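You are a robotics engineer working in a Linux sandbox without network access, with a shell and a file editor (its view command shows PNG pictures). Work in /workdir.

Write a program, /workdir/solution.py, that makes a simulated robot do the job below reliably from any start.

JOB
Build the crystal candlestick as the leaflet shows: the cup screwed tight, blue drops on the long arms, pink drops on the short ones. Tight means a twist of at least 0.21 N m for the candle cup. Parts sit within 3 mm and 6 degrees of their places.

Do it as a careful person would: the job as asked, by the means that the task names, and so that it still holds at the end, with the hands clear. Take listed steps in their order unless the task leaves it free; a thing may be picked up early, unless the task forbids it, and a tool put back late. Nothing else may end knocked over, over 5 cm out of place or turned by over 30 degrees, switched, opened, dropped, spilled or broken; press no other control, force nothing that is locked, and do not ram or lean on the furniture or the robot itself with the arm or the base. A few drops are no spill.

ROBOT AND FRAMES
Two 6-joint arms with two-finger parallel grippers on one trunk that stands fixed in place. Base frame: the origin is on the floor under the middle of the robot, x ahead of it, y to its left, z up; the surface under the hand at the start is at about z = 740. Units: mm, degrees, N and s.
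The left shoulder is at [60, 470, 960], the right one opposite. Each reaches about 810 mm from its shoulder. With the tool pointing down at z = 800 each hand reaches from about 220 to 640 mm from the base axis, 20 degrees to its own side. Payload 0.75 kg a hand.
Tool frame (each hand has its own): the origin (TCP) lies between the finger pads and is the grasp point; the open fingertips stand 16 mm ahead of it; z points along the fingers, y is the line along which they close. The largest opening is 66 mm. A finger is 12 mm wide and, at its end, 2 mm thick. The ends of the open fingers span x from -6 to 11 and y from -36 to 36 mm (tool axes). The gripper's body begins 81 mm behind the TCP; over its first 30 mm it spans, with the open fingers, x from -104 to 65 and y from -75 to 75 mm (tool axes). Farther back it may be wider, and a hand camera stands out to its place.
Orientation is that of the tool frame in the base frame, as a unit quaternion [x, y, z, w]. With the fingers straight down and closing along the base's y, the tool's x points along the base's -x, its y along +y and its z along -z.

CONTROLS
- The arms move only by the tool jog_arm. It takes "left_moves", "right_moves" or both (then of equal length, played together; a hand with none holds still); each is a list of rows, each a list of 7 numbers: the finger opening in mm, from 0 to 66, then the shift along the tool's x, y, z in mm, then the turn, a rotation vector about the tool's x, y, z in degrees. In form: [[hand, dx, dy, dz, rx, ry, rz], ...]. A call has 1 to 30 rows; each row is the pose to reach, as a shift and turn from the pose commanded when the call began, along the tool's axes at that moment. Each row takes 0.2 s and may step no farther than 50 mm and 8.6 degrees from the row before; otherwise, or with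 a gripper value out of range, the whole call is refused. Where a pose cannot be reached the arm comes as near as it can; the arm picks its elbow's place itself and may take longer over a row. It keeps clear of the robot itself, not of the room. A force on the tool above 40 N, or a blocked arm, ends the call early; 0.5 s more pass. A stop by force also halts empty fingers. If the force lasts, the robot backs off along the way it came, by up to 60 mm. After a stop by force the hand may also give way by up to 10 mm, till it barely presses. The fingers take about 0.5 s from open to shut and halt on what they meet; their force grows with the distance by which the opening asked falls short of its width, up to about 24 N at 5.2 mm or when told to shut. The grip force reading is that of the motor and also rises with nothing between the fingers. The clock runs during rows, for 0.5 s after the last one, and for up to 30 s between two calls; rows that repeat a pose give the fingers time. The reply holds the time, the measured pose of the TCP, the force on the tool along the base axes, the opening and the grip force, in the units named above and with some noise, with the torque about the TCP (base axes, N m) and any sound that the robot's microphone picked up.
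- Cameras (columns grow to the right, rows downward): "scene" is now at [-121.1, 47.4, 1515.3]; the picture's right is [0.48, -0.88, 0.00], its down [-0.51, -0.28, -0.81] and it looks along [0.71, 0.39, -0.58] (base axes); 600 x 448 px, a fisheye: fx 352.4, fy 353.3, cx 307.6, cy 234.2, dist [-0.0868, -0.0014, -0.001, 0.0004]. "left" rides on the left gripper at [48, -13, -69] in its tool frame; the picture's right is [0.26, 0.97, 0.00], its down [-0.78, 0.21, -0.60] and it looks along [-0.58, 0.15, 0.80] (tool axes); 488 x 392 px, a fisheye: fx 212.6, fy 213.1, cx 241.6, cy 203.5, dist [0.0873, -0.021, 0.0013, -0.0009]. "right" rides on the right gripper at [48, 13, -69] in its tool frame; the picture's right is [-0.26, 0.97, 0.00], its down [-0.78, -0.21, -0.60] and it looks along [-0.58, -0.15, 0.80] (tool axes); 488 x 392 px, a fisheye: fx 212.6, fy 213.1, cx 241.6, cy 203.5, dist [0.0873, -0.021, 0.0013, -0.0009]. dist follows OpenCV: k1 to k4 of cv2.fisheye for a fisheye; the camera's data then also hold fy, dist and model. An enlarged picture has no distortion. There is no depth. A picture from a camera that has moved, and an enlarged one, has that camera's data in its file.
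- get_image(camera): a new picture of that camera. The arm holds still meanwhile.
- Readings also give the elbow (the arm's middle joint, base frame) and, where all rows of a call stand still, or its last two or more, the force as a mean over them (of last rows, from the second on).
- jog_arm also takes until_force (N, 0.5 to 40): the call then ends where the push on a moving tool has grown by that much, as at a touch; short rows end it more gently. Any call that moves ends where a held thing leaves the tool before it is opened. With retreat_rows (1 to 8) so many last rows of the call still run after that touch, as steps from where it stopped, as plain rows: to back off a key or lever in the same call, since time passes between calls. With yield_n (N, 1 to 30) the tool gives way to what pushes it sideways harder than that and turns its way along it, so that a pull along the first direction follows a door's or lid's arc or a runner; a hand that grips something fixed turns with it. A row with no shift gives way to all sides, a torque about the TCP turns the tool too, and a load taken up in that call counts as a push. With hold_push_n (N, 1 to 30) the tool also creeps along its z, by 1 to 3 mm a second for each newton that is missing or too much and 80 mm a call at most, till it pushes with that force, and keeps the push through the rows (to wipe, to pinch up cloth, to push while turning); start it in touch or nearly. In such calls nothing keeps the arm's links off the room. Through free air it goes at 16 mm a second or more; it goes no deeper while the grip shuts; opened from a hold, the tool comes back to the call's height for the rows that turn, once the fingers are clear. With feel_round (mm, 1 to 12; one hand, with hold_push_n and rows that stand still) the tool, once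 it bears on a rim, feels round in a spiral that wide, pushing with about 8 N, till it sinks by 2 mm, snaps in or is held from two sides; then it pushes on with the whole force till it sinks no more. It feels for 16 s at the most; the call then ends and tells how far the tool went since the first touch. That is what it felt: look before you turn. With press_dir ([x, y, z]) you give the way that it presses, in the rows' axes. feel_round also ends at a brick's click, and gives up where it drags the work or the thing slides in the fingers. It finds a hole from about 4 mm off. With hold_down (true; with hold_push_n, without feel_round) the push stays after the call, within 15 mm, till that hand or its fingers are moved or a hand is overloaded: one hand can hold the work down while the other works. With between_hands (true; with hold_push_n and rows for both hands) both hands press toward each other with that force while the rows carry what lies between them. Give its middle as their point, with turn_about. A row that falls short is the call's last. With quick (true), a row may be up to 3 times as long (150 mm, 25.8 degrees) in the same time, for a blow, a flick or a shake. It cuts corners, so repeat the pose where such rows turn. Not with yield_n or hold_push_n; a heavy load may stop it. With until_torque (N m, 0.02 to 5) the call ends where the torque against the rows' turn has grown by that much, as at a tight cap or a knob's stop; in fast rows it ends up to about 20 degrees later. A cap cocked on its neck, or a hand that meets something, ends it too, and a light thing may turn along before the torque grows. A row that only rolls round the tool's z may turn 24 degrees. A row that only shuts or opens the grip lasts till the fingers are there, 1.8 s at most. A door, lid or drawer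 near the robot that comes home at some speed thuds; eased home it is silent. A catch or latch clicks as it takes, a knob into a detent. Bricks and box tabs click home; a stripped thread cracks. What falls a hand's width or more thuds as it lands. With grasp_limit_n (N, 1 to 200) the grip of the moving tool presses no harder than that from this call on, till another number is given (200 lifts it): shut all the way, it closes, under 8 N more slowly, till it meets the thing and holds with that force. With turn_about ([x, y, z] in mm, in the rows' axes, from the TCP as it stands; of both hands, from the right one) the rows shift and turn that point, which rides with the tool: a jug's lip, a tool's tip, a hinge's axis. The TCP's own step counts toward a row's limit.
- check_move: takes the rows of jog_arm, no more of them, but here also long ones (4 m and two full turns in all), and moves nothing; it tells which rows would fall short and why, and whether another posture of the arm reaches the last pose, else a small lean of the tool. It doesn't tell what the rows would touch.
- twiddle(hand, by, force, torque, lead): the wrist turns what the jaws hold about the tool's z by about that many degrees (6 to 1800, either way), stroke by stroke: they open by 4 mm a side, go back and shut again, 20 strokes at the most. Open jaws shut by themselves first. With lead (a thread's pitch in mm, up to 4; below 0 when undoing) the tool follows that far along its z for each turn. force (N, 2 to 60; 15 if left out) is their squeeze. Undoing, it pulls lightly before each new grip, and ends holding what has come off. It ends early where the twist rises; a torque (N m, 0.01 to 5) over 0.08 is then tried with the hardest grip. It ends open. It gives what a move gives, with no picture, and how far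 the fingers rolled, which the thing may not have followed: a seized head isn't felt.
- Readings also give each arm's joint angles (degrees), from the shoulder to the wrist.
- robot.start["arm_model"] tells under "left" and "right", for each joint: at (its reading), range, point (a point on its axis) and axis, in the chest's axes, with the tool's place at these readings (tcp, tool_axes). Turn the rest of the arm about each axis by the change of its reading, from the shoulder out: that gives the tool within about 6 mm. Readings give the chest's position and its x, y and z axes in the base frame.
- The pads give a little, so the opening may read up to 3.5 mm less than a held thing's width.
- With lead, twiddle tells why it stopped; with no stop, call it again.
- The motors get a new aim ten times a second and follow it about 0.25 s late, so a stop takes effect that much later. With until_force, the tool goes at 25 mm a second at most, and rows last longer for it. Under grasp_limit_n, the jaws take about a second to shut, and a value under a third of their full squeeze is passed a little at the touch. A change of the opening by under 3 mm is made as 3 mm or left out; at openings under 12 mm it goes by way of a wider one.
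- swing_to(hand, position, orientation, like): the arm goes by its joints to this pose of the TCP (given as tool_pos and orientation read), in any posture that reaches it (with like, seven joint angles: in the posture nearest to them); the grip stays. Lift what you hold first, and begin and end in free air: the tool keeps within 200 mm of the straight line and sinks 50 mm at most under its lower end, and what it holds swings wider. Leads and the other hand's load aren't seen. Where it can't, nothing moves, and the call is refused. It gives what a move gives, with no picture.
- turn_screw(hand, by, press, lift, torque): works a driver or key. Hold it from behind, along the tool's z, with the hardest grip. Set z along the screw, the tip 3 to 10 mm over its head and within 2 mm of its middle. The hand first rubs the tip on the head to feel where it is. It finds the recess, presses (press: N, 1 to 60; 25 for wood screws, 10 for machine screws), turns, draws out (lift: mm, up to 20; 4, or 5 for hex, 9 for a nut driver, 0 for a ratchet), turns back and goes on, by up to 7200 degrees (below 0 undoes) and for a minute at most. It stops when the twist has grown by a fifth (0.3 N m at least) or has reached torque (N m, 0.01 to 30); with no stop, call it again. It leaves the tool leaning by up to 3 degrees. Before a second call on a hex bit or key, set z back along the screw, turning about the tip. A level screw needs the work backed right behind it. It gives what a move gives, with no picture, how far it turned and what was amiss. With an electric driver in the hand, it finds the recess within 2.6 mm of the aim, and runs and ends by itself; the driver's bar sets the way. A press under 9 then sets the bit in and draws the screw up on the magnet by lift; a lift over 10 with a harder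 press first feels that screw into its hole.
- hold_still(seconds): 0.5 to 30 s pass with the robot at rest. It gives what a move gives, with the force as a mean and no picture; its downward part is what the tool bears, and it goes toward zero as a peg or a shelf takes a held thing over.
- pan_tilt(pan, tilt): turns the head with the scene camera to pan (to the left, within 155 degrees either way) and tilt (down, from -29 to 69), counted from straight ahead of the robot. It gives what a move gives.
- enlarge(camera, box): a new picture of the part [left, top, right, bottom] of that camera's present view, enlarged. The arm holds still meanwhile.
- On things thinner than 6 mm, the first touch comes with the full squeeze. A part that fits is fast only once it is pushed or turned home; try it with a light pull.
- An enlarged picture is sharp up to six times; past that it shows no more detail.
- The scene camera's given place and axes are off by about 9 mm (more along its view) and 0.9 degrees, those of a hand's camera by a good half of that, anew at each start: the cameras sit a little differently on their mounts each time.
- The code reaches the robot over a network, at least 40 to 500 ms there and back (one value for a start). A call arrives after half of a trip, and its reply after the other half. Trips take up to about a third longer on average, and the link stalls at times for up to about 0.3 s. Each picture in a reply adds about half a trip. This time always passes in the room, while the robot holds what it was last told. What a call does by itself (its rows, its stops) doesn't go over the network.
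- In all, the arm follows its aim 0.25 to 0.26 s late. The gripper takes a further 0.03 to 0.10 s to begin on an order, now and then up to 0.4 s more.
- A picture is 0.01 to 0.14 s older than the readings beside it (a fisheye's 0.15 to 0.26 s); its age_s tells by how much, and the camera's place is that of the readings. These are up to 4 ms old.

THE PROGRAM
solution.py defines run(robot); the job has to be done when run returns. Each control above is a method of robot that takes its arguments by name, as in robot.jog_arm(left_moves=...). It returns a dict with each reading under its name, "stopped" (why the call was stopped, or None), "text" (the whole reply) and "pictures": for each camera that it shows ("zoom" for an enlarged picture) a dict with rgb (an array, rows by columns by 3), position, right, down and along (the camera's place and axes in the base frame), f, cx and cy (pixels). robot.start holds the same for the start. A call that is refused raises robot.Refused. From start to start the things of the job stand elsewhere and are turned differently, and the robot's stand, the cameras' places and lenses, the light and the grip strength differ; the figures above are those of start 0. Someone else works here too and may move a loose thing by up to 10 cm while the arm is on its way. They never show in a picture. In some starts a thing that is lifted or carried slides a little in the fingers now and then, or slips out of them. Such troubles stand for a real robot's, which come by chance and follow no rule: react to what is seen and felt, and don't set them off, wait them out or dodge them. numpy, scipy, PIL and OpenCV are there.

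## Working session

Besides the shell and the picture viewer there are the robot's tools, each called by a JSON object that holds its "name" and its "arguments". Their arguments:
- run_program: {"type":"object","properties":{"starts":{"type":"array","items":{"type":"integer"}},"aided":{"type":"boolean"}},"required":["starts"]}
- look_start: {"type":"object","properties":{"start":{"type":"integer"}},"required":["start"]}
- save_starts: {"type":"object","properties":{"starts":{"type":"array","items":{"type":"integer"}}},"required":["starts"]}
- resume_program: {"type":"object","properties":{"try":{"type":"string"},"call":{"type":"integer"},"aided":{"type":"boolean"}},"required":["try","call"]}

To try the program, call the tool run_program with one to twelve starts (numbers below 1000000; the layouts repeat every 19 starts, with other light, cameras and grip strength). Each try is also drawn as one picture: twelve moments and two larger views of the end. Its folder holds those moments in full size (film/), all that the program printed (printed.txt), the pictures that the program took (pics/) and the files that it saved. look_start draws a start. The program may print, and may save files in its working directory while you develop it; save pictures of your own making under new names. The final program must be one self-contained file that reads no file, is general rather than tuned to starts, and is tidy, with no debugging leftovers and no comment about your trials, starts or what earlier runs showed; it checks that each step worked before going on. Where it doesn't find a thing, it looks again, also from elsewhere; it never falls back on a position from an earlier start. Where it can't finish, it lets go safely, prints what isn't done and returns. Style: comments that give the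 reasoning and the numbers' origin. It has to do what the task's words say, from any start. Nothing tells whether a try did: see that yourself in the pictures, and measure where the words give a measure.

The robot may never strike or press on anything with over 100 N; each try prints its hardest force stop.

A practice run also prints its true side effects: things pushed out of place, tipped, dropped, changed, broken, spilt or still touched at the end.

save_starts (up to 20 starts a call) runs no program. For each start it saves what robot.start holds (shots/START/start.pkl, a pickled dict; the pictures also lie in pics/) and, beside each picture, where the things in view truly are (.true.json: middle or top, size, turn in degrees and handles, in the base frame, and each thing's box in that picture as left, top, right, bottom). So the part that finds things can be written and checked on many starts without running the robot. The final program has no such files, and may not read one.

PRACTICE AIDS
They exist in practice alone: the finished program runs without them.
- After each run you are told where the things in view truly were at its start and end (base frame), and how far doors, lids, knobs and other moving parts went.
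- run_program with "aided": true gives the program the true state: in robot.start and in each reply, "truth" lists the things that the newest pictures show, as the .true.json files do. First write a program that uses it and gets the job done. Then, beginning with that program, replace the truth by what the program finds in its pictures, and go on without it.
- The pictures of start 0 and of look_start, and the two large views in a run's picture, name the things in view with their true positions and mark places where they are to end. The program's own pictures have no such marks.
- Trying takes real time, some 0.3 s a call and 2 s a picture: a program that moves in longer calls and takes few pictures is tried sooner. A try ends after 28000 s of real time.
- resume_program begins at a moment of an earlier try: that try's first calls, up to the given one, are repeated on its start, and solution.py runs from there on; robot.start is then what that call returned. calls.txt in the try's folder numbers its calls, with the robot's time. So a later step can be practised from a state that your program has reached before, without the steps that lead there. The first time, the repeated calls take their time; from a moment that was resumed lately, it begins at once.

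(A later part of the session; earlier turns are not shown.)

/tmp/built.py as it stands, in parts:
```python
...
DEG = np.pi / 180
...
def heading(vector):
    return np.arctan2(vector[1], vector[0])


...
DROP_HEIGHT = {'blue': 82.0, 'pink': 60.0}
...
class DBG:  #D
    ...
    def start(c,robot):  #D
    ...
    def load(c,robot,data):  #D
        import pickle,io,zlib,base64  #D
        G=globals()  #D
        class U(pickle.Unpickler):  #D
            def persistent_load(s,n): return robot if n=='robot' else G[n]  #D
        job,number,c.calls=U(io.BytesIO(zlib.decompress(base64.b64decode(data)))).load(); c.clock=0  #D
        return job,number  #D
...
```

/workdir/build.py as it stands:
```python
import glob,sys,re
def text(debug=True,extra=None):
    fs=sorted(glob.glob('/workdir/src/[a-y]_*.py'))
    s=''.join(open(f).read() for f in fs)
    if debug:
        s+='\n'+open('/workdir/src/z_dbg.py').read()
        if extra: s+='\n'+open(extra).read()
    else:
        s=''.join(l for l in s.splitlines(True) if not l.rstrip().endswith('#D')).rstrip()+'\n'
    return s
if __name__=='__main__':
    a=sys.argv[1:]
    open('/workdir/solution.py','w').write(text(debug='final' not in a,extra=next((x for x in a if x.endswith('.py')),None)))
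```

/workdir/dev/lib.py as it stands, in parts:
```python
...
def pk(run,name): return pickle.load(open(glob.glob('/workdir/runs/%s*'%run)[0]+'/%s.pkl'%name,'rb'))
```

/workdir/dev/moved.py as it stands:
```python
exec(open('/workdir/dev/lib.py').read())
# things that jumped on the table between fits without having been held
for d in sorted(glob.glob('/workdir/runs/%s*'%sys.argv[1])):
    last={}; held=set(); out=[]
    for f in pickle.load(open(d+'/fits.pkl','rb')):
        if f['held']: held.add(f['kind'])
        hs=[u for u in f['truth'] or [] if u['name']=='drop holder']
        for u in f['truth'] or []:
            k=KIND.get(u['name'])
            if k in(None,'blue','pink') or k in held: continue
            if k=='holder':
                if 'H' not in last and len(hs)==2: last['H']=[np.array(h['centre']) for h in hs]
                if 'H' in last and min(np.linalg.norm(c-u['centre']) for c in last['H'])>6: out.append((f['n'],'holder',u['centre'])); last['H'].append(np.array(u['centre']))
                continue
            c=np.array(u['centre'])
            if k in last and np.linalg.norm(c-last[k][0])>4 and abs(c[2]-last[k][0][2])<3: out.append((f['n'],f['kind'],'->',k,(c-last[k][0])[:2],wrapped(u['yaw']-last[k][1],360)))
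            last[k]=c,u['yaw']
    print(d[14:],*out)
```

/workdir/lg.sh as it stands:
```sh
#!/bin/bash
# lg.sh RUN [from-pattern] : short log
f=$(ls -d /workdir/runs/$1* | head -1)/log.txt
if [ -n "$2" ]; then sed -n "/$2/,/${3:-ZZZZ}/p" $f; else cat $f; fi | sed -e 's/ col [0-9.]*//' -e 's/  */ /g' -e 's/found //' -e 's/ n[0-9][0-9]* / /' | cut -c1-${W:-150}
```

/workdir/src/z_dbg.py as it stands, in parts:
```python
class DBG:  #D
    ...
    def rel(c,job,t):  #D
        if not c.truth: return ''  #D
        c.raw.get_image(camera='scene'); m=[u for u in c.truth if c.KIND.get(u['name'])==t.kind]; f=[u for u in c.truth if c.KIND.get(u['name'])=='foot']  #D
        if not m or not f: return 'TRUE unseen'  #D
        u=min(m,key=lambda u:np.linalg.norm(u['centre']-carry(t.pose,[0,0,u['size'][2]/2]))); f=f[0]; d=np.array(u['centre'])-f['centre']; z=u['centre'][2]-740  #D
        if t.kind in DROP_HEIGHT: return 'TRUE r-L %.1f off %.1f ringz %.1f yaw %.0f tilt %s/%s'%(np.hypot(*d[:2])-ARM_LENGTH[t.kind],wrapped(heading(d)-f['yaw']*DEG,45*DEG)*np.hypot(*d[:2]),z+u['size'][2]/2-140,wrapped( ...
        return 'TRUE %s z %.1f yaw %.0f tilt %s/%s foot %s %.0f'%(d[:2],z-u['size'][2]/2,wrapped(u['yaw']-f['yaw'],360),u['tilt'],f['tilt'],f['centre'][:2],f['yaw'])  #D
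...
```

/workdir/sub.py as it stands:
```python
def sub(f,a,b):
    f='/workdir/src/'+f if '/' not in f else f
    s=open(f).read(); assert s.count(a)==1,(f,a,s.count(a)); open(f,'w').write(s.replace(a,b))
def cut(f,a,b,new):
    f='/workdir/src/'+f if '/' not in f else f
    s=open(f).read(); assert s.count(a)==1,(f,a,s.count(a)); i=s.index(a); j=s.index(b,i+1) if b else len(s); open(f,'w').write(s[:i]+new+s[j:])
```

View /tmp/m.png

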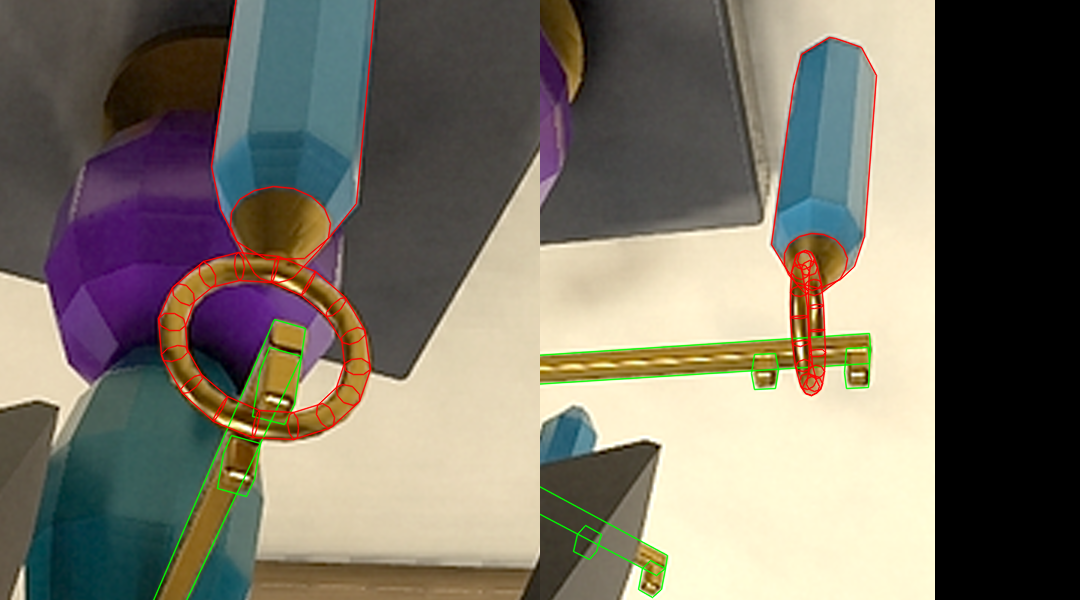

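```bash
cd /workdir && python3 - <<'E'
from sub import *
sub('src/z_dbg.py',"        if t.kind in DROP_HEIGHT: return","        if t.kind in DROP_HEIGHT: d=np.array(u['centre'])-np.mean([v['centre'] for v in c.truth if c.KIND.get(v['name']) in('crown','cup')] or [f['centre']],0)  #D\n        if t.kind in DROP_HEIGHT: return")
E
python3 build.py
```

```text
(no output)
```

{"name": "run_program", "arguments": {"starts": [18,3,5,6,8,10,11,12], "aided": true}}

```text
start 18: the program ran to its end; ended at 196 s after 97 calls; force stops 0; side effects: none; picture: runs/026_start18/film.png
truly, at the start (base frame, mm): candlestick foot middle [493.0, 2.0, 817.0], turned -87.0 degrees; round stem bead middle [605.0, -110.0, 761.0], turned 88.0 degrees; long stem bead middle [433.0, -105.0, 768.0], turned 133.0 degrees; hook crown middle [509.0, 197.0, 748.0], turned -81.0 degrees; candle middle [379.0, 164.0, 775.0], turned 98.0 degrees; long prism drop middle [464.0, -199.0, 789.0], turned 10.0 degrees; long prism drop middle [510.0, -191.0, 789.0], turned 10.0 degrees; long prism drop middle [555.0, -184.0, 789.0], turned 10.0 degrees; long prism drop middle [600.0, -176.0, 789.0], turned 10.0 degrees; short prism drop middle [340.0, -302.0, 778.0], turned 13.0 degrees; short prism drop middle [385.0, -292.0, 778.0], turned 13.0 degrees; short prism drop middle [430.0, -282.0, 778.0], turned 13.0 degrees; short prism drop middle [475.0, -271.0, 778.0], turned 13.0 degrees; candle cup middle [585.0, 62.0, 755.0], turned 152.0 degrees; drop holder middle [407.0, -287.0, 753.0], turned -77.0 degrees; drop holder middle [532.0, -187.0, 753.0], turned -80.0 degrees
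truly, at the end (base frame, mm): candlestick foot middle [314.0, 16.0, 817.0], turned -105.0 degrees; round stem bead middle [605.0, -110.0, 761.0], turned 88.0 degrees; long stem bead middle [433.0, -105.0, 768.0], turned 133.0 degrees; hook crown middle [509.0, 197.0, 748.0], turned -81.0 degrees; candle middle [379.0, 164.0, 775.0], turned 98.0 degrees; long prism drop middle [464.0, -199.0, 789.0], turned 10.0 degrees; long prism drop middle [510.0, -191.0, 789.0], turned 10.0 degrees; long prism drop middle [555.0, -184.0, 789.0], turned 10.0 degrees; long prism drop middle [600.0, -176.0, 789.0], turned 10.0 degrees; short prism drop middle [340.0, -302.0, 778.0], turned 13.0 degrees; short prism drop middle [385.0, -292.0, 778.0], turned 13.0 degrees; short prism drop middle [430.0, -282.0, 778.0], turned 13.0 degrees; short prism drop middle [475.0, -271.0, 778.0], turned 13.0 degrees; candle cup middle [585.0, 62.0, 755.0], turned 152.0 degrees; drop holder middle [407.0, -287.0, 753.0], turned -77.0 degrees
Could not put on the round bead: there is no place to set the round bead aside.
Could not put on the round bead: there is no place to set the round bead aside.
Could not put on the round bead: there is no place to set the round bead aside.
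Could not put on the round bead: there is no place to set the round bead aside.
Could not put on the round bead: there is no place to set the round bead aside.
Not done: put on the round bead, put on the long bead, put on the crown, put on the cup, screw the cup tight, hang blue drop 1, hang blue drop 2, hang blue drop 3, hang blue drop 4, hang pink drop 1, hang pink drop 2, hang pink drop 3, hang pink drop 4, put in the candle

start 3: the program ran to its end; ended at 1352 s after 709 calls; force stops 0; side effects: none; picture: runs/026_start3/film.png
truly, at the start (base frame, mm): candlestick foot middle [469.0, 10.0, 817.0], turned -93.0 degrees; round stem bead middle [582.0, -11.0, 761.0], turned -121.0 degrees; long stem bead middle [499.0, -339.0, 768.0], turned 83.0 degrees; hook crown middle [463.0, 250.0, 748.0], turned 167.0 degrees; candle middle [346.0, -32.0, 775.0], turned 165.0 degrees; long prism drop middle [314.0, -106.0, 789.0], turned -10.0 degrees; long prism drop middle [359.0, -114.0, 789.0], turned -10.0 degrees; long prism drop middle [405.0, -122.0, 789.0], turned -10.0 degrees; long prism drop middle [450.0, -130.0, 789.0], turned -10.0 degrees; short prism drop middle [427.0, -209.0, 778.0], turned -8.0 degrees; short prism drop middle [473.0, -216.0, 778.0], turned -8.0 degrees; short prism drop middle [519.0, -222.0, 778.0], turned -8.0 degrees; short prism drop middle [564.0, -229.0, 778.0], turned -8.0 degrees; candle cup middle [599.0, -98.0, 755.0], turned -108.0 degrees; drop holder middle [382.0, -118.0, 753.0], turned -100.0 degrees; drop holder middle [496.0, -219.0, 753.0], turned -98.0 degrees
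truly, at the end (base frame, mm): candlestick foot middle [314.0, 117.0, 817.0], turned 133.0 degrees; round stem bead middle [314.0, 117.0, 793.0], turned 160.0 degrees; long stem bead middle [314.0, 117.0, 842.0], turned -69.0 degrees; hook crown middle [314.0, 117.0, 878.0], turned -47.0 degrees; candle middle [314.0, 117.0, 934.0], turned 130.0 degrees; long prism drop middle [263.0, 169.0, 834.0], turned -47.0 degrees; long prism drop middle [260.0, 65.0, 834.0], turned 43.0 degrees; long prism drop middle [365.0, 63.0, 834.0], turned 133.0 degrees; long prism drop middle [367.0, 168.0, 834.0], turned -137.0 degrees; short prism drop middle [368.0, 116.0, 845.0], turned 178.0 degrees; short prism drop middle [314.0, 171.0, 845.0], turned -92.0 degrees; short prism drop middle [259.0, 118.0, 845.0], turned -2.0 degrees; short prism drop middle [313.0, 63.0, 845.0], turned 88.0 degrees; candle cup middle [314.0, 117.0, 901.0], turned 154.0 degrees; drop holder middle [495.0, -219.0, 753.0], turned -98.0 degrees
The candlestick is built; the cup took 0.30 N m.

start 5: the program ran to its end; ended at 1073 s after 685 calls; force stops 0; side effects: none; picture: runs/026_start5/film.png
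truly, at the start (base frame, mm): candlestick foot middle [550.0, 22.0, 817.0], turned 178.0 degrees; round stem bead middle [314.0, 107.0, 761.0], turned 152.0 degrees; long stem bead middle [572.0, -76.0, 768.0], turned -78.0 degrees; hook crown middle [465.0, 279.0, 748.0], turned 156.0 degrees; candle middle [355.0, -187.0, 775.0], turned 172.0 degrees; long prism drop middle [305.0, -111.0, 789.0], turned 28.0 degrees; long prism drop middle [346.0, -90.0, 789.0], turned 28.0 degrees; long prism drop middle [387.0, -68.0, 789.0], turned 28.0 degrees; long prism drop middle [427.0, -47.0, 789.0], turned 28.0 degrees; short prism drop middle [431.0, -284.0, 778.0], turned 22.0 degrees; short prism drop middle [473.0, -266.0, 778.0], turned 22.0 degrees; short prism drop middle [516.0, -249.0, 778.0], turned 22.0 degrees; short prism drop middle [558.0, -232.0, 778.0], turned 22.0 degrees; candle cup middle [428.0, 34.0, 755.0], turned 89.0 degrees; drop holder middle [366.0, -79.0, 753.0], turned -62.0 degrees; drop holder middle [495.0, -258.0, 753.0], turned -68.0 degrees
truly, at the end (base frame, mm): candlestick foot middle [323.0, 106.0, 817.0], turned 126.0 degrees; round stem bead middle [323.0, 106.0, 793.0], turned -145.0 degrees; long stem bead middle [323.0, 106.0, 842.0], turned -139.0 degrees; hook crown middle [323.0, 107.0, 878.0], turned 35.0 degrees; candle middle [322.0, 106.0, 934.0], turned 125.0 degrees; long prism drop middle [279.0, 167.0, 834.0], turned -56.0 degrees; long prism drop middle [261.0, 62.0, 834.0], turned 34.0 degrees; long prism drop middle [367.0, 45.0, 834.0], turned 125.0 degrees; long prism drop middle [384.0, 151.0, 834.0], turned -145.0 degrees; short prism drop middle [376.0, 98.0, 845.0], turned 167.0 degrees; short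 prism drop middle [331.0, 161.0, 845.0], turned -101.0 degrees; short prism drop middle [270.0, 115.0, 845.0], turned -10.0 degrees; short prism drop middle [314.0, 52.0, 845.0], turned 80.0 degrees; candle cup middle [323.0, 106.0, 901.0], turned -37.0 degrees; drop holder middle [492.0, -259.0, 753.0], turned -68.0 degrees
The candlestick is built; the cup took 0.31 N m.

start 6: the program ran to its end; ended at 1050 s after 685 calls; force stops 0; side effects: none; picture: runs/026_start6/film.png
truly, at the start (base frame, mm): candlestick foot middle [444.0, 65.0, 817.0], turned 82.0 degrees; round stem bead middle [317.0, 161.0, 761.0], turned 4.0 degrees; long stem bead middle [294.0, -294.0, 768.0], turned -91.0 degrees; hook crown middle [505.0, 289.0, 748.0], turned -67.0 degrees; candle middle [455.0, -36.0, 775.0], turned -22.0 degrees; long prism drop middle [330.0, -128.0, 789.0], turned 9.0 degrees; long prism drop middle [375.0, -121.0, 789.0], turned 9.0 degrees; long prism drop middle [421.0, -115.0, 789.0], turned 9.0 degrees; long prism drop middle [466.0, -108.0, 789.0], turned 9.0 degrees; short prism drop middle [367.0, -206.0, 778.0], turned -11.0 degrees; short prism drop middle [412.0, -215.0, 778.0], turned -11.0 degrees; short prism drop middle [457.0, -224.0, 778.0], turned -11.0 degrees; short prism drop middle [502.0, -233.0, 778.0], turned -11.0 degrees; candle cup middle [290.0, -21.0, 755.0], turned -50.0 degrees; drop holder middle [435.0, -219.0, 753.0], turned -101.0 degrees; drop holder middle [398.0, -118.0, 753.0], turned -81.0 degrees
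truly, at the end (base frame, mm): candlestick foot middle [306.0, 46.0, 817.0], turned 76.0 degrees; round stem bead middle [307.0, 45.0, 793.0], turned 123.0 degrees; long stem bead middle [306.0, 45.0, 842.0], turned 176.0 degrees; hook crown middle [306.0, 46.0, 878.0], turned -104.0 degrees; candle middle [306.0, 46.0, 934.0], turned -2.0 degrees; long prism drop middle [289.0, -26.0, 834.0], turned 76.0 degrees; long prism drop middle [379.0, 29.0, 834.0], turned 165.0 degrees; long prism drop middle [323.0, 120.0, 834.0], turned -104.0 degrees; long prism drop middle [232.0, 63.0, 834.0], turned -15.0 degrees; short prism drop middle [277.0, 92.0, 845.0], turned -59.0 degrees; short prism drop middle [351.0, 74.0, 845.0], turned -149.0 degrees; short prism drop middle [260.0, 18.0, 845.0], turned 31.0 degrees; short prism drop middle [334.0, 0.0, 845.0], turned 121.0 degrees; candle cup middle [306.0, 46.0, 901.0], turned 179.0 degrees; drop holder middle [434.0, -220.0, 753.0], turned -101.0 degrees
Could not put on the crown: the crown is not where it was.
The candlestick is built; the cup took 0.28 N m.

start 8: the program ran to its end; ended at 1401 s after 693 calls; force stops 0; side effects: none; picture: runs/026_start8/film.png
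truly, at the start (base frame, mm): candlestick foot middle [399.0, 54.0, 817.0], turned 1.0 degrees; round stem bead middle [397.0, 224.0, 761.0], turned -103.0 degrees; long stem bead middle [527.0, 25.0, 768.0], turned -26.0 degrees; hook crown middle [562.0, 246.0, 748.0], turned 82.0 degrees; candle middle [611.0, 93.0, 775.0], turned 73.0 degrees; long prism drop middle [503.0, -92.0, 789.0], turned -2.0 degrees; long prism drop middle [549.0, -93.0, 789.0], turned -2.0 degrees; long prism drop middle [595.0, -95.0, 789.0], turned -2.0 degrees; long prism drop middle [641.0, -97.0, 789.0], turned -2.0 degrees; short prism drop middle [309.0, -233.0, 778.0], turned -17.0 degrees; short prism drop middle [353.0, -246.0, 778.0], turned -17.0 degrees; short prism drop middle [397.0, -260.0, 778.0], turned -17.0 degrees; short prism drop middle [441.0, -273.0, 778.0], turned -17.0 degrees; candle cup middle [324.0, -145.0, 755.0], turned 102.0 degrees; drop holder middle [375.0, -253.0, 753.0], turned -107.0 degrees; drop holder middle [572.0, -94.0, 753.0], turned -92.0 degrees
truly, at the end (base frame, mm): candlestick foot middle [346.0, 61.0, 817.0], turned -47.0 degrees; round stem bead middle [347.0, 61.0, 793.0], turned -47.0 degrees; long stem bead middle [346.0, 61.0, 842.0], turned -75.0 degrees; hook crown middle [346.0, 62.0, 878.0], turned 43.0 degrees; candle middle [346.0, 61.0, 934.0], turned 43.0 degrees; long prism drop middle [291.0, 9.0, 834.0], turned 43.0 degrees; long prism drop middle [397.0, 7.0, 834.0], turned 132.0 degrees; long prism drop middle [401.0, 113.0, 834.0], turned -137.0 degrees; long prism drop middle [295.0, 116.0, 834.0], turned -48.0 degrees; short prism drop middle [347.0, 116.0, 845.0], turned -93.0 degrees; short prism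 drop middle [401.0, 60.0, 845.0], turned 177.0 degrees; short prism drop middle [292.0, 63.0, 845.0], turned -3.0 degrees; short prism drop middle [345.0, 7.0, 845.0], turned 87.0 degrees; candle cup middle [346.0, 61.0, 901.0], turned 99.0 degrees; drop holder middle [374.0, -254.0, 753.0], turned -107.0 degrees
Could not put on the crown: the crown is not where it was.
The candlestick is built; the cup took 0.29 N m.

start 10: the program ran to its end; ended at 272 s after 202 calls; force stops 0; side effects: lustre olive is still touched; picture: runs/026_start10/film.png
truly, at the start (base frame, mm): candlestick foot middle [544.0, 20.0, 817.0], turned -164.0 degrees; round stem bead middle [318.0, 161.0, 761.0], turned -98.0 degrees; long stem bead middle [350.0, 7.0, 768.0], turned -18.0 degrees; hook crown middle [477.0, 246.0, 748.0], turned 89.0 degrees; candle middle [586.0, -289.0, 775.0], turned -93.0 degrees; long prism drop middle [404.0, -104.0, 789.0], turned 5.0 degrees; long prism drop middle [450.0, -100.0, 789.0], turned 5.0 degrees; long prism drop middle [496.0, -95.0, 789.0], turned 5.0 degrees; long prism drop middle [541.0, -91.0, 789.0], turned 5.0 degrees; short prism drop middle [436.0, -180.0, 778.0], turned 0.0 degrees; short prism drop middle [482.0, -180.0, 778.0], turned 0.0 degrees; short prism drop middle [528.0, -181.0, 778.0], turned 0.0 degrees; short prism drop middle [574.0, -181.0, 778.0], turned 0.0 degrees; candle cup middle [347.0, -199.0, 755.0], turned 46.0 degrees; drop holder middle [505.0, -180.0, 753.0], turned -90.0 degrees; drop holder middle [473.0, -97.0, 753.0], turned -85.0 degrees
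truly, at the end (base frame, mm): candlestick foot middle [445.0, 79.0, 817.0], turned 165.0 degrees; round stem bead middle [444.0, 79.0, 793.0], turned 2.0 degrees; long stem bead middle [508.0, 68.0, 1054.0], turned 4.0 degrees; hook crown middle [477.0, 246.0, 748.0], turned 89.0 degrees; candle middle [586.0, -289.0, 775.0], turned -93.0 degrees; long prism drop middle [404.0, -104.0, 789.0], turned 5.0 degrees; long prism drop middle [450.0, -100.0, 789.0], turned 5.0 degrees; long prism drop middle [496.0, -95.0, 789.0], turned 5.0 degrees; long prism drop middle [541.0, -91.0, 789.0], turned 5.0 degrees; short prism drop middle [436.0, -180.0, 778.0], turned 0.0 degrees; short prism drop middle [482.0, -180.0, 778.0], turned 0.0 degrees; candle cup middle [347.0, -199.0, 755.0], turned 46.0 degrees; drop holder middle [473.0, -97.0, 753.0], turned -85.0 degrees; leaflet middle [771.0, -7.0, 873.0], turned -85.0 degrees; drop holder middle [505.0, -180.0, 753.0], turned -90.0 degrees
Could not put on the long bead: the long bead does not go into its place.
Could not clear the hands: row 1 steps farther than a row can; nothing moved.
Could not clear the hands: row 1 steps farther than a row can; nothing moved.
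Could not clear the hands: row 1 steps farther than a row can; nothing moved.
Not done: put on the long bead, put on the crown, put on the cup, screw the cup tight, hang blue drop 1, hang blue drop 2, hang blue drop 3, hang blue drop 4, hang pink drop 1, hang pink drop 2, hang pink drop 3, hang pink drop 4, put in the candle, take the hands away

start 11: the program ran to its end; ended at 1041 s after 713 calls; force stops 0; side effects: none; picture: runs/026_start11/film.png
truly, at the start (base frame, mm): candlestick foot middle [403.0, 22.0, 817.0], turned 13.0 degrees; round stem bead middle [467.0, 177.0, 761.0], turned -71.0 degrees; long stem bead middle [277.0, -224.0, 768.0], turned -116.0 degrees; hook crown middle [379.0, 375.0, 748.0], turned -102.0 degrees; candle middle [403.0, 118.0, 775.0], turned -114.0 degrees; long prism drop middle [380.0, -136.0, 789.0], turned 10.0 degrees; long prism drop middle [426.0, -127.0, 789.0], turned 10.0 degrees; long prism drop middle [471.0, -119.0, 789.0], turned 10.0 degrees; long prism drop middle [516.0, -111.0, 789.0], turned 10.0 degrees; short prism drop middle [377.0, -235.0, 778.0], turned 12.0 degrees; short prism drop middle [422.0, -226.0, 778.0], turned 12.0 degrees; short prism drop middle [467.0, -217.0, 778.0], turned 12.0 degrees; short prism drop middle [512.0, -208.0, 778.0], turned 12.0 degrees; candle cup middle [564.0, 83.0, 755.0], turned 28.0 degrees; drop holder middle [448.0, -123.0, 753.0], turned -80.0 degrees; drop holder middle [445.0, -221.0, 753.0], turned -78.0 degrees
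truly, at the end (base frame, mm): candlestick foot middle [341.0, 51.0, 817.0], turned -40.0 degrees; round stem bead middle [341.0, 51.0, 793.0], turned -19.0 degrees; long stem bead middle [340.0, 51.0, 842.0], turned 129.0 degrees; hook crown middle [341.0, 51.0, 878.0], turned 139.0 degrees; candle middle [341.0, 52.0, 934.0], turned -176.0 degrees; long prism drop middle [293.0, -7.0, 834.0], turned 49.0 degrees; long prism drop middle [284.0, 99.0, 834.0], turned -41.0 degrees; long prism drop middle [400.0, 1.0, 834.0], turned 139.0 degrees; long prism drop middle [389.0, 109.0, 834.0], turned -131.0 degrees; short prism drop middle [336.0, 105.0, 845.0], turned -86.0 degrees; short prism drop middle [287.0, 46.0, 845.0], turned 4.0 degrees; short prism drop middle [346.0, -2.0, 845.0], turned 94.0 degrees; candle cup middle [341.0, 51.0, 901.0], turned -53.0 degrees; drop holder middle [445.0, -221.0, 753.0], turned -78.0 degrees
The candlestick is built; the cup took 0.34 N m.

start 12: the program ran to its end; ended at 763 s after 495 calls; force stops 0; side effects: none; picture: runs/026_start12/film.png
truly, at the start (base frame, mm): candlestick foot middle [568.0, 108.0, 817.0], turned 63.0 degrees; round stem bead middle [310.0, 168.0, 761.0], turned -154.0 degrees; long stem bead middle [564.0, -90.0, 768.0], turned -115.0 degrees; hook crown middle [505.0, 340.0, 748.0], turned -165.0 degrees; candle middle [447.0, -22.0, 775.0], turned -93.0 degrees; long prism drop middle [283.0, -86.0, 789.0], turned -6.0 degrees; long prism drop middle [329.0, -91.0, 789.0], turned -6.0 degrees; long prism drop middle [375.0, -95.0, 789.0], turned -6.0 degrees; long prism drop middle [420.0, -100.0, 789.0], turned -6.0 degrees; short prism drop middle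 [439.0, -169.0, 778.0], turned -2.0 degrees; short prism drop middle [485.0, -170.0, 778.0], turned -2.0 degrees; short prism drop middle [531.0, -171.0, 778.0], turned -2.0 degrees; short prism drop middle [577.0, -172.0, 778.0], turned -2.0 degrees; candle cup middle [418.0, 114.0, 755.0], turned 124.0 degrees; drop holder middle [352.0, -93.0, 753.0], turned -96.0 degrees; drop holder middle [508.0, -171.0, 753.0], turned -92.0 degrees
truly, at the end (base frame, mm): candlestick foot middle [313.0, 111.0, 817.0], turned 26.0 degrees; round stem bead middle [312.0, 110.0, 793.0], turned 105.0 degrees; long stem bead middle [313.0, 111.0, 842.0], turned -58.0 degrees; hook crown middle [313.0, 110.0, 878.0], turned 116.0 degrees; candle middle [447.0, -22.0, 775.0], turned -93.0 degrees; long prism drop middle [245.0, 76.0, 834.0], turned 25.0 degrees; long prism drop middle [335.0, -92.0, 789.0], turned -29.0 degrees; long prism drop middle [374.0, -95.0, 789.0], turned -6.0 degrees; long prism drop middle [420.0, -100.0, 789.0], turned -6.0 degrees; short prism drop middle [439.0, -169.0, 778.0], turned -2.0 degrees; short prism drop middle [485.0, -170.0, 778.0], turned -2.0 degrees; short prism drop middle [531.0, -171.0, 778.0], turned -2.0 degrees; short prism drop middle [577.0, -172.0, 778.0], turned -2.0 degrees; candle cup middle [313.0, 111.0, 901.0], turned 110.0 degrees
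Could not put on the round bead: the foot is not where it was.
Could not hang blue drop 2: the fingers shut to 0 mm on the blue drop.
Could not hang blue drop 2: the blue drop is not where it was.
Could not hang blue drop 2: the blue drop is not where it was.
Could not hang blue drop 2: the blue drop is not where it was.
Could not hang blue drop 2: the blue drop is not where it was.
Not done: hang blue drop 2, hang blue drop 3, hang blue drop 4, hang pink drop 1, hang pink drop 2, hang pink drop 3, hang pink drop 4, put in the candle
```

```bash
cd /workdir; python3 rep.py 026 110; for s in 3 5 6 8 11; do echo S$s; grep -E "released" runs/026_start$s/log.txt | head -5 | sed -e 's/  */ /g' | cut -c10-110; done; python3 dev/moved.py 026_start12;  python3 dev/moved.py 026_start10
```

```text
026_start3 | tight 0.20 0.30 | strokes 5 | turns 90 90 90 60 90 75 | off  (7) | seat 8 | aims 5 | dev -3.2 -1.0 -1.7 -2.4 0.0 0.0 1.0 0.0 tilt<=3 yaw<=0 | rej {}
026_start5 | tight 0.31 | strokes 5 | turns 135 90 120 90 | off  (8) | seat 8 | aims 5 | dev -1.2 0.3 -0.4 -0.5 -0.3 1.1 -0.3 1.2 tilt<=4 yaw<=4 | rej {}
026_start6 | tight 0.28 | strokes 5 | turns 30 90 90 45 90 | off  (6) | seat 8 | aims 5 | dev -2.0 -1.0 -0.1 -0.1 0.4 -1.0 -0.1 -0.1 tilt<=3 yaw<=1 | rej {'candle': 2}
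     == call 152 t 252 SETBACK put on the crown the crown is not where it was
026_start8 | tight 0.29 | strokes 5 | turns 45 75 90 90 90 | off  (7) | seat 8 | aims 5 | dev 0.0 -1.4 -0.7 -1.4 0.5 1.0 0.0 0.5 tilt<=4 yaw<=1 | rej {}
     == call 135 t 259 SETBACK put on the crown the crown is not where it was
026_start10 | tight  | strokes 0 | turns  | off  (0) | seat 0 | aims 6 | rej {'foot': 1}
     == call 186 t 258 SETBACK put on the long bead the long bead does not go into its place
     == call 198 t 271 SETBACK clear the hands row 1 steps farther than a row can; nothing moved
     == call 198 t 271 SETBACK clear the hands row 1 steps farther than a row can; nothing moved
     == call 198 t 271 SETBACK clear the hands row 1 steps farther than a row can; nothing moved
026_start11 | tight 0.23 0.34 | strokes 5 | turns 75 75 60 90 90 | off  (7) | seat 8 | aims 5 | dev -0.7 -1.5 1.3 -0.7 0.2 0.2 0.2 -0.8 tilt<=4 yaw<=1 | rej {}
026_start12 | tight 0.30 | strokes 5 | turns  | off  (3) | seat 2 | aims 6 | dev 0.3 tilt<=2 yaw<=1 | rej {'cup': 1, 'foot': 2, 'blue': 8}
     == call 110 t 177 SETBACK put on the round bead the foot is not where it was
     == call 444 t 683 SETBACK hang blue drop 2 the fingers shut to 0 mm on the blue drop
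     == call 456 t 703 SETBACK hang blue drop 2 the blue drop is not where it was
     == call 466 t 721 SETBACK hang blue drop 2 the blue drop is not where it was
     == call 475 t 737 SETBACK hang blue drop 2 the blue drop is not where it was
     == call 484 t 752 SETBACK hang blue drop 2 the blue drop is not where it was
026_start18 | tight  | strokes 0 | turns  | off  (0) | seat 0 | aims 0 | rej {}
     == call 75 t 147 SETBACK put on the round bead there is no place to set the round bead aside
     == call 81 t 162 SETBACK put on the round bead there is no place to set the round bead aside
     == call 85 t 170 SETBACK put on the round bead there is no place to set the round bead aside
     == call 89 t 178 SETBACK put on the round bead there is no place to set the round bead aside
     == call 93 t 186 SETBACK put on the round bead there is no place to set the round bead aside
S3
 [-1. 0.7 -0.3] [-1. 0.4 -0.3] 0.9097764005651087 TRUE r-L -8.8 off -0.2 ringz -5.0 yaw -1 tilt 1/0
 [-0.7 0.8 -0.2] [-0.8 0.3 -0.2] 1.0 TRUE r-L -8.3 off 0.3 ringz -5.0 yaw -1 tilt 1/0
 [-0.9 0.9 -0.1] [-1. 0.3 -0.1] 1.0 TRUE r-L -9.8 off 0.6 ringz -5.0 yaw 0 tilt 1/0
 [-1.5 0.6 -0.1] [-1.6 0.2 -0.1] 0.7083853577694381 TRUE r-L -10.2 off 0.7 ringz -5.0 yaw 0 tilt 1/0
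 [ 0.6 0.8 -0.1] [ 0.5 -0.1 -0.1] 2.6 TRUE r-L -7.6 off 0.9 ringz -5.0 yaw 0 tilt 3/0
S5
 [-0.1 1.1 -0.1] [-0.3 0.1 -0.1] 2.0 TRUE r-L -8.2 off 1.3 ringz -5.0 yaw -1 tilt 2/0
 [ 0.7 1. -0.1] [ 0.6 0.3 -0.1] 1.6 TRUE r-L -7.3 off 0.8 ringz -5.0 yaw -1 tilt 2/0
 [0.5 0.3 0.1] [0.4 0.2 0.1] 0.338672139748047 TRUE r-L -7.5 off -0.7 ringz -5.0 yaw -1 tilt 0/0
 [0.1 0.5 0.1] [-0. 0.2 0.1] 0.623227373068672 TRUE r-L -8.0 off -0.1 ringz -5.0 yaw 0 tilt 1/0
 [ 0.4 1. -0.1] [ 0.3 0.2 -0.1] 2.4 TRUE r-L -7.8 off 0.8 ringz -5.0 yaw -2 tilt 2/0
S6
 [-0.4 0.9 0.2] [-0.4 -0.2 0.1] 2.2 TRUE r-L -8.7 off 0.0 ringz -5.0 yaw 0 tilt 2/0
 [-0.4 0.9 -0. ] [-0.4 -0.3 -0. ] 2.3 TRUE r-L -8.2 off 0.3 ringz -5.0 yaw -1 tilt 2/0
 [-0.2 1.4 0. ] [-0.3 0.2 -0. ] 2.1 TRUE r-L -8.4 off 1.9 ringz -5.0 yaw 0 tilt 2/0
 [0.5 1.1 0.1] [0.3 0.2 0.1] 1.7 TRUE r-L -7.2 off 1.2 ringz -5.0 yaw 0 tilt 2/0
 [1. 1.1 0. ] [1. 0.2 0. ] 2.8 TRUE r-L -7.3 off 1.5 ringz -5.0 yaw 0 tilt 3/0
S8
 [0.6 0.6 0. ] [ 0.5 -0.5 -0. ] 2.2 TRUE r-L -7.1 off 0.2 ringz -5.0 yaw 0 tilt 2/0
 [-0.2 0.8 -0.3] [-0.3 -0.2 -0.3] 2.1 TRUE r-L -9.3 off 0.7 ringz -5.0 yaw 0 tilt 2/0
 [-0.1 1.1 -0.2] [-0.2 0. -0.2] 1.8 TRUE r-L -8.6 off 0.7 ringz -5.0 yaw -1 tilt 2/0
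 [-1.3 0.6 -0.2] [-1.3 0.3 -0.2] 0.46918156250018256 TRUE r-L -9.0 off -0.2 ringz -5.0 yaw -1 tilt 1/
 [ 0.5 0.9 -0. ] [ 0.4 0. -0. ] 2.3 TRUE r-L -7.0 off 0.9 ringz -5.0 yaw -1 tilt 3/0
S11
 [0. 1.1 0.1] [-0. 0.1 0.1] 2.1 TRUE r-L -8.0 off 1.5 ringz -5.0 yaw 0 tilt 2/0
 [-0.5 0.9 -0.1] [-0.6 -0.1 -0.1] 1.8 TRUE r-L -8.4 off 1.0 ringz -5.0 yaw 0 tilt 2/0
 [1.2 0.7 0.1] [ 1.2 -0.4 0.1] 2.1 TRUE r-L -6.4 off -0.5 ringz -5.0 yaw -1 tilt 2/0
 [-0.3 0.3 0. ] [-0.4 0.3 0. ] 0.028234016004992996 TRUE r-L -9.3 off -0.8 ringz -5.0 yaw -1 tilt 0/0
 [0.9 0.8 0. ] [ 0.9 -0.5 0. ] 3.7 TRUE r-L -7.4 off -0.3 ringz -5.0 yaw -1 tilt 4/0
026_start12
026_start10
```

```bash
cd /workdir && cat > dev/drift.py <<'E'
import sys; sys.path.insert(0,'/workdir/dev')
from lib import *
for run in sys.argv[1:]:
    F=pk(run,'fits'); L=open(glob.glob('/workdir/runs/%s*'%run)[0]+'/log.txt').read().splitlines()
    import re
    stage={}; s=0
    for l in L:
        if 'turn by' in l: s+=1
        m=re.match(r'\s*fit#(\d+)',l)
        if m: stage[int(m.group(1))]=s
    D={}
    for f in F:
        T=f['truth'] or []; c=[u for u in T if u['name']=='hook crown' and u['centre'][2]>870]
        cs=[u['centre'] for u in T if u['name'] in('hook crown','candle cup','candlestick foot')]
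        if not c: continue
        for u in T:
            if 'prism' in u['name'] and u['centre'][2] in(834,845):
                d=np.array(u['centre'])-np.mean(cs,0); k=round((heading(d)/DEG-c[0]['yaw'])/45)%8; r=np.hypot(*d[:2])-(76 if 'long' in u['name'] else 54)
                if abs(r)<5: D.setdefault(k,{}).setdefault(stage.get(f['n'],-1),[]).append(r)
    print(run)
    for k,v in D.items(): print('  hook',k,' '.join('%d:%.1f'%(s,np.median(r)) for s,r in v.items()))
E
python3 dev/drift.py 026_start3 026_start6 026_start8 026_start11 023_start2
```

```text
026_start3
  hook 4 0:-0.8 1:-1.3 2:-0.7 3:-3.2 4:-3.4 5:-3.4 6:-3.2
  hook 6 1:-0.3 2:-0.2 3:-1.2 4:-0.6 5:-1.1 6:-1.0
  hook 0 2:-1.8 3:-1.2 4:-1.5 5:-1.2 6:-1.7
  hook 2 3:-2.2 4:-2.9 5:-2.7 6:-2.4
  hook 1 3:0.4 4:0.3 5:0.1 6:0.0
  hook 3 4:-1.0 5:-0.3 6:0.0
  hook 5 5:1.2 6:1.0
  hook 7 6:-1.0
026_start6
  hook 0 0:-0.7 1:-0.9 2:-1.0 3:-1.4 4:-2.5 5:-2.0
  hook 2 1:-0.2 2:-1.0 3:-1.4 4:-1.3 5:-1.0
  hook 4 2:-0.4 3:0.0 4:-0.5 5:-0.1
  hook 6 3:0.8 4:0.5 5:-0.1
  hook 5 3:0.7 4:1.5 5:0.4
  hook 3 3:-0.2 4:-1.3 5:-1.0
  hook 7 4:0.4 5:-0.1
  hook 1 5:-0.1
026_start8
  hook 4 0:0.9 1:0.1 2:0.2 3:-0.3 4:0.4 5:0.6
  hook 6 1:-1.3 2:-1.2 3:-1.0 4:-1.7 5:-1.5
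  hook 0 2:-0.6 3:-0.3 4:-0.3 5:-0.5
  hook 2 3:-1.0 4:-1.0 5:-1.2
  hook 1 3:1.0 4:1.0 5:0.7
  hook 7 3:1.0 4:1.0 5:1.0
  hook 3 4:1.0 5:0.0
  hook 5 5:0.3
026_start11
  hook 2 0:0.0 1:0.2 2:-0.3 3:-0.2 4:-1.2 5:-0.7
  hook 0 0:-0.6 1:-1.3 2:-1.0 3:-1.6 4:-1.2 5:-1.5
  hook 4 1:1.8 2:2.0 3:2.0 4:1.6 5:1.3
  hook 6 2:-1.4 3:-1.0 4:-1.2 5:-0.7
  hook 5 2:0.4 3:0.6 4:0.5 5:0.2
  hook 7 3:0.6 4:0.5 5:0.2
  hook 1 4:0.5 5:0.2
  hook 3 5:-0.8
023_start2
  hook 4 0:-1.4 1:-2.8 2:-3.1 3:-2.8
  hook 0 0:-0.4 1:-0.5 2:0.3 3:-0.0
  hook 6 0:0.3 1:-0.1 2:-0.1 3:-1.0
  hook 2 1:-2.0 2:-4.0 3:-3.2
  hook 5 1:0.4 2:0.5 3:0.2
  hook 7 1:2.1 2:2.0 3:1.5
  hook 1 2:0.2 3:0.6
  hook 3 3:-1.6
```

```bash
cd /workdir && W=175 ./lg.sh 026_start10 "MARK put on the long" | awk 'NR<=34 || NR>=62' | cut -c1-170 | head -60
```

```text
== call 98 t 155 MARK put on the long bead None
== call 98 t 155 take long bead left tilt 0.0
 fit#43 left long bead 0.70 mah 6.8 [-1.5 -5. 13.8 -0.1 1.6 -1.9] err [-5.4 -4.9 -0. ] yaw 21 tilt 0/0
 fit#44 left long bead 0.79 mah 6.5 [ 1.1 -0.5 0.8 0. -2.5 2.8] err [-5. -4. -0.] yaw 17 tilt 0/0
 fit#45 left long bead 0.87 mah 2.3 [-0. 0.4 0.5 0. 0. -0.2] err [-4.9 -4. 0. ] yaw 17 tilt 0/0
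 settled 0 [ 0.9 -0.6 -0.5 0.2 0.2 0.3]
 width 33.1
== call 106 t 170 bring long bead
 fit#46 left long bead 0.93 mah 0.7 [0.4 0. 0.1 0.5 0.3 0.3] err [-1.8 -4.8 2. ] yaw 16 tilt 2/1
 fit#47 left foot 0.93 mah 2.1 [-1. 3.7 1.7 0.1 -0.1 0.1] err [-3.3 -4.2 -0.5] yaw 0 tilt 0/0
 fit#48 left foot 0.96 mah 32.1 [ 1. -3.5 -0.4 0.2 -0. 0. ] err [-4.3 -3. -0.5] yaw 0 tilt 0/0
 fit#49 left long bead 0.88 mah 0.1 [ 0. -0. 0.4 -0.1 0. 0.1] err [-3.4 -4.2 1.5] yaw 16 tilt 0/0
 fit#50 left foot 0.96 mah 17.8 [-0.3 1.1 0.8 -0.2 -0.1 -0. ] err [-4.3 -3.1 -0.5] yaw 0 tilt 0/0
 settled 4 [-15. 14.4 -19.9 -1.3 -1.3 -0.1]
== call 118 t 184 MARK over long bead None
 down to 146.0 is at [ 14.2 -13.8 163.8] [-5.8, 6.5, -7.2] TRUE [ 14. -14.] z 163.0 yaw -166 tilt 3/0 foot [445.0, 79.0] 165
 fit#51 left long bead 0.88 mah 0.0 [ 0. 0. 0.4 -0.1 -0. 0. ] err [-2.2 -5.4 2.1] yaw 16 tilt 0/0
 fit#52 left foot 0.97 mah 1.4 [-1.3 2.5 0.8 -0.1 0. -0.2] err [-2.8 -5.2 -0.5] yaw 0 tilt 0/0
 fit#53 left foot 0.69 mah 14.1 [ 1.2 -0.8 -1.1 0.5 0. 0.1] err [-2.7 -4.7 -0.5] yaw 0 tilt 0/0
 fit#54 left long bead 0.94 mah 0.2 [ 0. -0.1 0.3 0.2 -0.1 0. ] err [-3.3 -4.2 1.3] yaw 16 tilt 1/2
 fit#55 left foot 0.85 mah 7.3 [ 0. -0.6 -0.7 0. -0.1 0.1] err [-2.9 -4.6 -0.5] yaw 0 tilt 0/0
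 settled 4 [-15.3 15. -30.2 0.1 -0.2 -0.2]
== call 134 t 201 MARK over long bead None
 down to 146.0 is at [ 16.7 -14.6 167.5] [-3.6, 3.8, -8.0] TRUE [ 17. -16.] z 167.0 yaw -166 tilt 1/0 foot [445.0, 79.0] 165
 fit#56 left long bead 0.94 mah 0.0 [ 0. -0. 0.4 -0.1 -0. -0. ] err [-2. -5.4 1.5] yaw 16 tilt 1/1
 fit#57 left foot 0.88 mah 1.7 [-0.8 1.8 0.8 -0.2 0.1 -0.1] err [-1.9 -6.1 -0.5] yaw 0 tilt 0/0
 fit#58 left foot 0.70 mah 15.5 [ 0.7 -1.3 -0.8 0.4 -0.1 -0.1] err [-2. -5.5 -0.5] yaw 0 tilt 0/0
 fit#59 left long bead 0.95 mah 0.1 [ 0. -0.1 0.3 0.1 -0.1 0.1] err [-3.2 -3.6 1.5] yaw 17 tilt 3/3
 fit#60 left foot 0.86 mah 4.2 [ 0.1 -0.4 -0.5 -0. -0.1 0.1] err [-2.1 -5.4 -0.5] yaw 0 tilt 0/0
 settled 4 [-17.1 15.5 -36.7 1.1 1.4 -0.2]
== call 150 t 219 MARK over long bead None
 down to 146.0 is at [ 17.3 -19.8 178.6] [-3.1, 4.3, -7.6] TRUE [ 18. -21.] z 178.0 yaw -166 tilt 1/0 foot [445.0, 79.0] 165
 fit#61 left long bead 0.95 mah 0.1 [ 0. 0. 0.3 -0.3 -0.1 -0.1] err [-2.9 -4.7 0.8] yaw 16 tilt 3/2
 fit#62 left foot 0.88 mah 1.2 [-0.1 -0. 0.1 -0.2 -0.1 0. ] err [-2.3 -5.3 -0.5] yaw 0 tilt 0/0
```

```bash
cd /workdir && grep -E "^site" runs/026_start1[02]/log.txt; python3 - <<'E'
import sys; sys.path.insert(0,'dev')
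from lib import *
M=pk('026_start10','moves')
for m in M:
    if 165<m['clock']<192: print(m['clock'],m['n'],'q',m['q']/DEG,'aim-q',(m['aim']-m['q'])/DEG,'want',m['wanted'][[1,2]]/DEG)
E
grep -n "falls\|short" runs/026_start10/calls.txt | head -3; sed -n 108,112p runs/026_start10/calls.txt | cut -c1-300; python3 -c "
import pickle;S=pickle.load(open('/workdir/shots/0/start.pkl','rb'));print([j['range'] for j in S['arm_model']['left']['joints']] if 'joints' in S['arm_model']['left'] else S['arm_model']['left'])"
```

```text
runs/026_start10/log.txt:site [440.  75. 740.] cost 8.0 left 548.1 right 664.4 []
runs/026_start12/log.txt:site [320. 100. 740.] cost 11.4 left 452.2 right 626.5 ['round bead', 'cup']
runs/026_start12/log.txt:site [320. 100. 740.] cost 2.6 left 452.2 right 626.5 []
166.7 6 q [57.64 50.9  63.68  2.32 64.24 -4.43] aim-q [-0.24  0.01 -0.86  0.16  0.31  0.01] want [51.32 63.04]
168.3 4 q [57.63 50.93 63.65  2.38 64.35 -4.46] aim-q [-0.03 -1.13 -0.62 -0.02  0.05  0.13] want [50.9  63.68]
170.1 6 q [57.63 48.48 62.78  2.15 68.12 -4.24] aim-q [-0.13 -2.24 -0.81  0.32  0.09 -0.14] want [48.15 62.89]
175.4 23 q [ 44.75  59.83  12.94   2.25 107.34  -0.63] aim-q [ 0.05 -0.74 -2.65  0.01  1.03  0.07] want [59.45 11.22]
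177.6 5 q [ 44.73  54.33  22.04   2.47 102.54  -0.86] aim-q [-0.03 -7.14 12.06  0.12 -7.79  0.03] want [49.22 34.75]
180.1 7 q [ 44.74  54.63  21.62   2.46 104.14  -0.72] aim-q [ -0.02 -15.22  27.91   0.17 -16.9   -0.14] want [41.72 49.91]
181.3 2 q [ 44.75  54.51  21.91   2.46 103.98  -0.61] aim-q [  0.16 -15.49  28.08   0.04 -17.32   0.01] want [41.61 50.1 ]
182.3 2 q [ 44.74  54.39  22.17   2.46 103.83  -0.63] aim-q [  0.19 -15.65  28.08   0.04 -17.43   0.13] want [41.61 50.1 ]
183.3 2 q [ 44.73  54.66  21.67   2.5  104.17  -0.61] aim-q [  0.21 -16.19  28.84  -0.01 -18.03   0.1 ] want [41.61 50.1 ]
184.3 2 q [ 44.73  54.47  22.07   2.5  103.95  -0.62] aim-q [  0.23 -16.26  28.7    0.04 -18.07   0.13] want [41.61 50.1 ]
187.7 14 q [ 44.75  54.69  21.73   2.44 104.23  -0.72] aim-q [  0.11 -13.97  34.2    0.12 -24.29   0.09] want [42.39 55.  ]
189.3 5 q [ 44.73  56.65  20.81   2.55 104.38  -0.47] aim-q [ 0.03 -3.32  2.16 -0.12 -1.28 -0.13] want [54.69 21.73]
191.0 5 q [ 44.69  58.29  18.48   2.69 105.39  -0.44] aim-q [ 0.02 -2.16 -0.82  0.03  0.12  0.25] want [57.91 17.47]
108 175.5 s enlarge
109 175.8 s enlarge
110 177.6 s jog_arm
111 177.7 s enlarge
112 177.9 s enlarge
{'at': [53.61, 24.61, 0.0, 60.99, 0.16, 95.4, 53.36], 'range': [[-175.0, 175.0], [-104.0, 70.0], [0.0, 0.0], [2.0, 178.0], [-175.0, 175.0], [-105.0, 126.0], [-175.0, 175.0]], 'point': [[60.0, 470.0, -48.0], [60.0, 470.0, 0.0], [60.0, 470.0, 0.0], [166.2, 325.8, 248.0], [284.5, 165.3, 263.3], [343.7, 85.1, 271.0], [342.4, 86.4, 166.2]], 'axis': [[0.0, 0.0, -1.0], [0.805, 0.5933, 0.0], [0.0, 0.0, 0.0], [0.805, 0.5933, 0.0], [-0.5915, 0.8026, -0.0767], [0.8051, 0.5931, -0.0027], [0.0126, -0.0125, 0.9998]], 'slides': [False, False, False, False, False, False, False], 'tcp': [341.3, 87.5, 71.2], 'tool_axes':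 [[-0.9999, 0.0037, 0.0118], [0.0039, 0.9999, 0.0124], [-0.0118, 0.0125, -0.9999]]}
```

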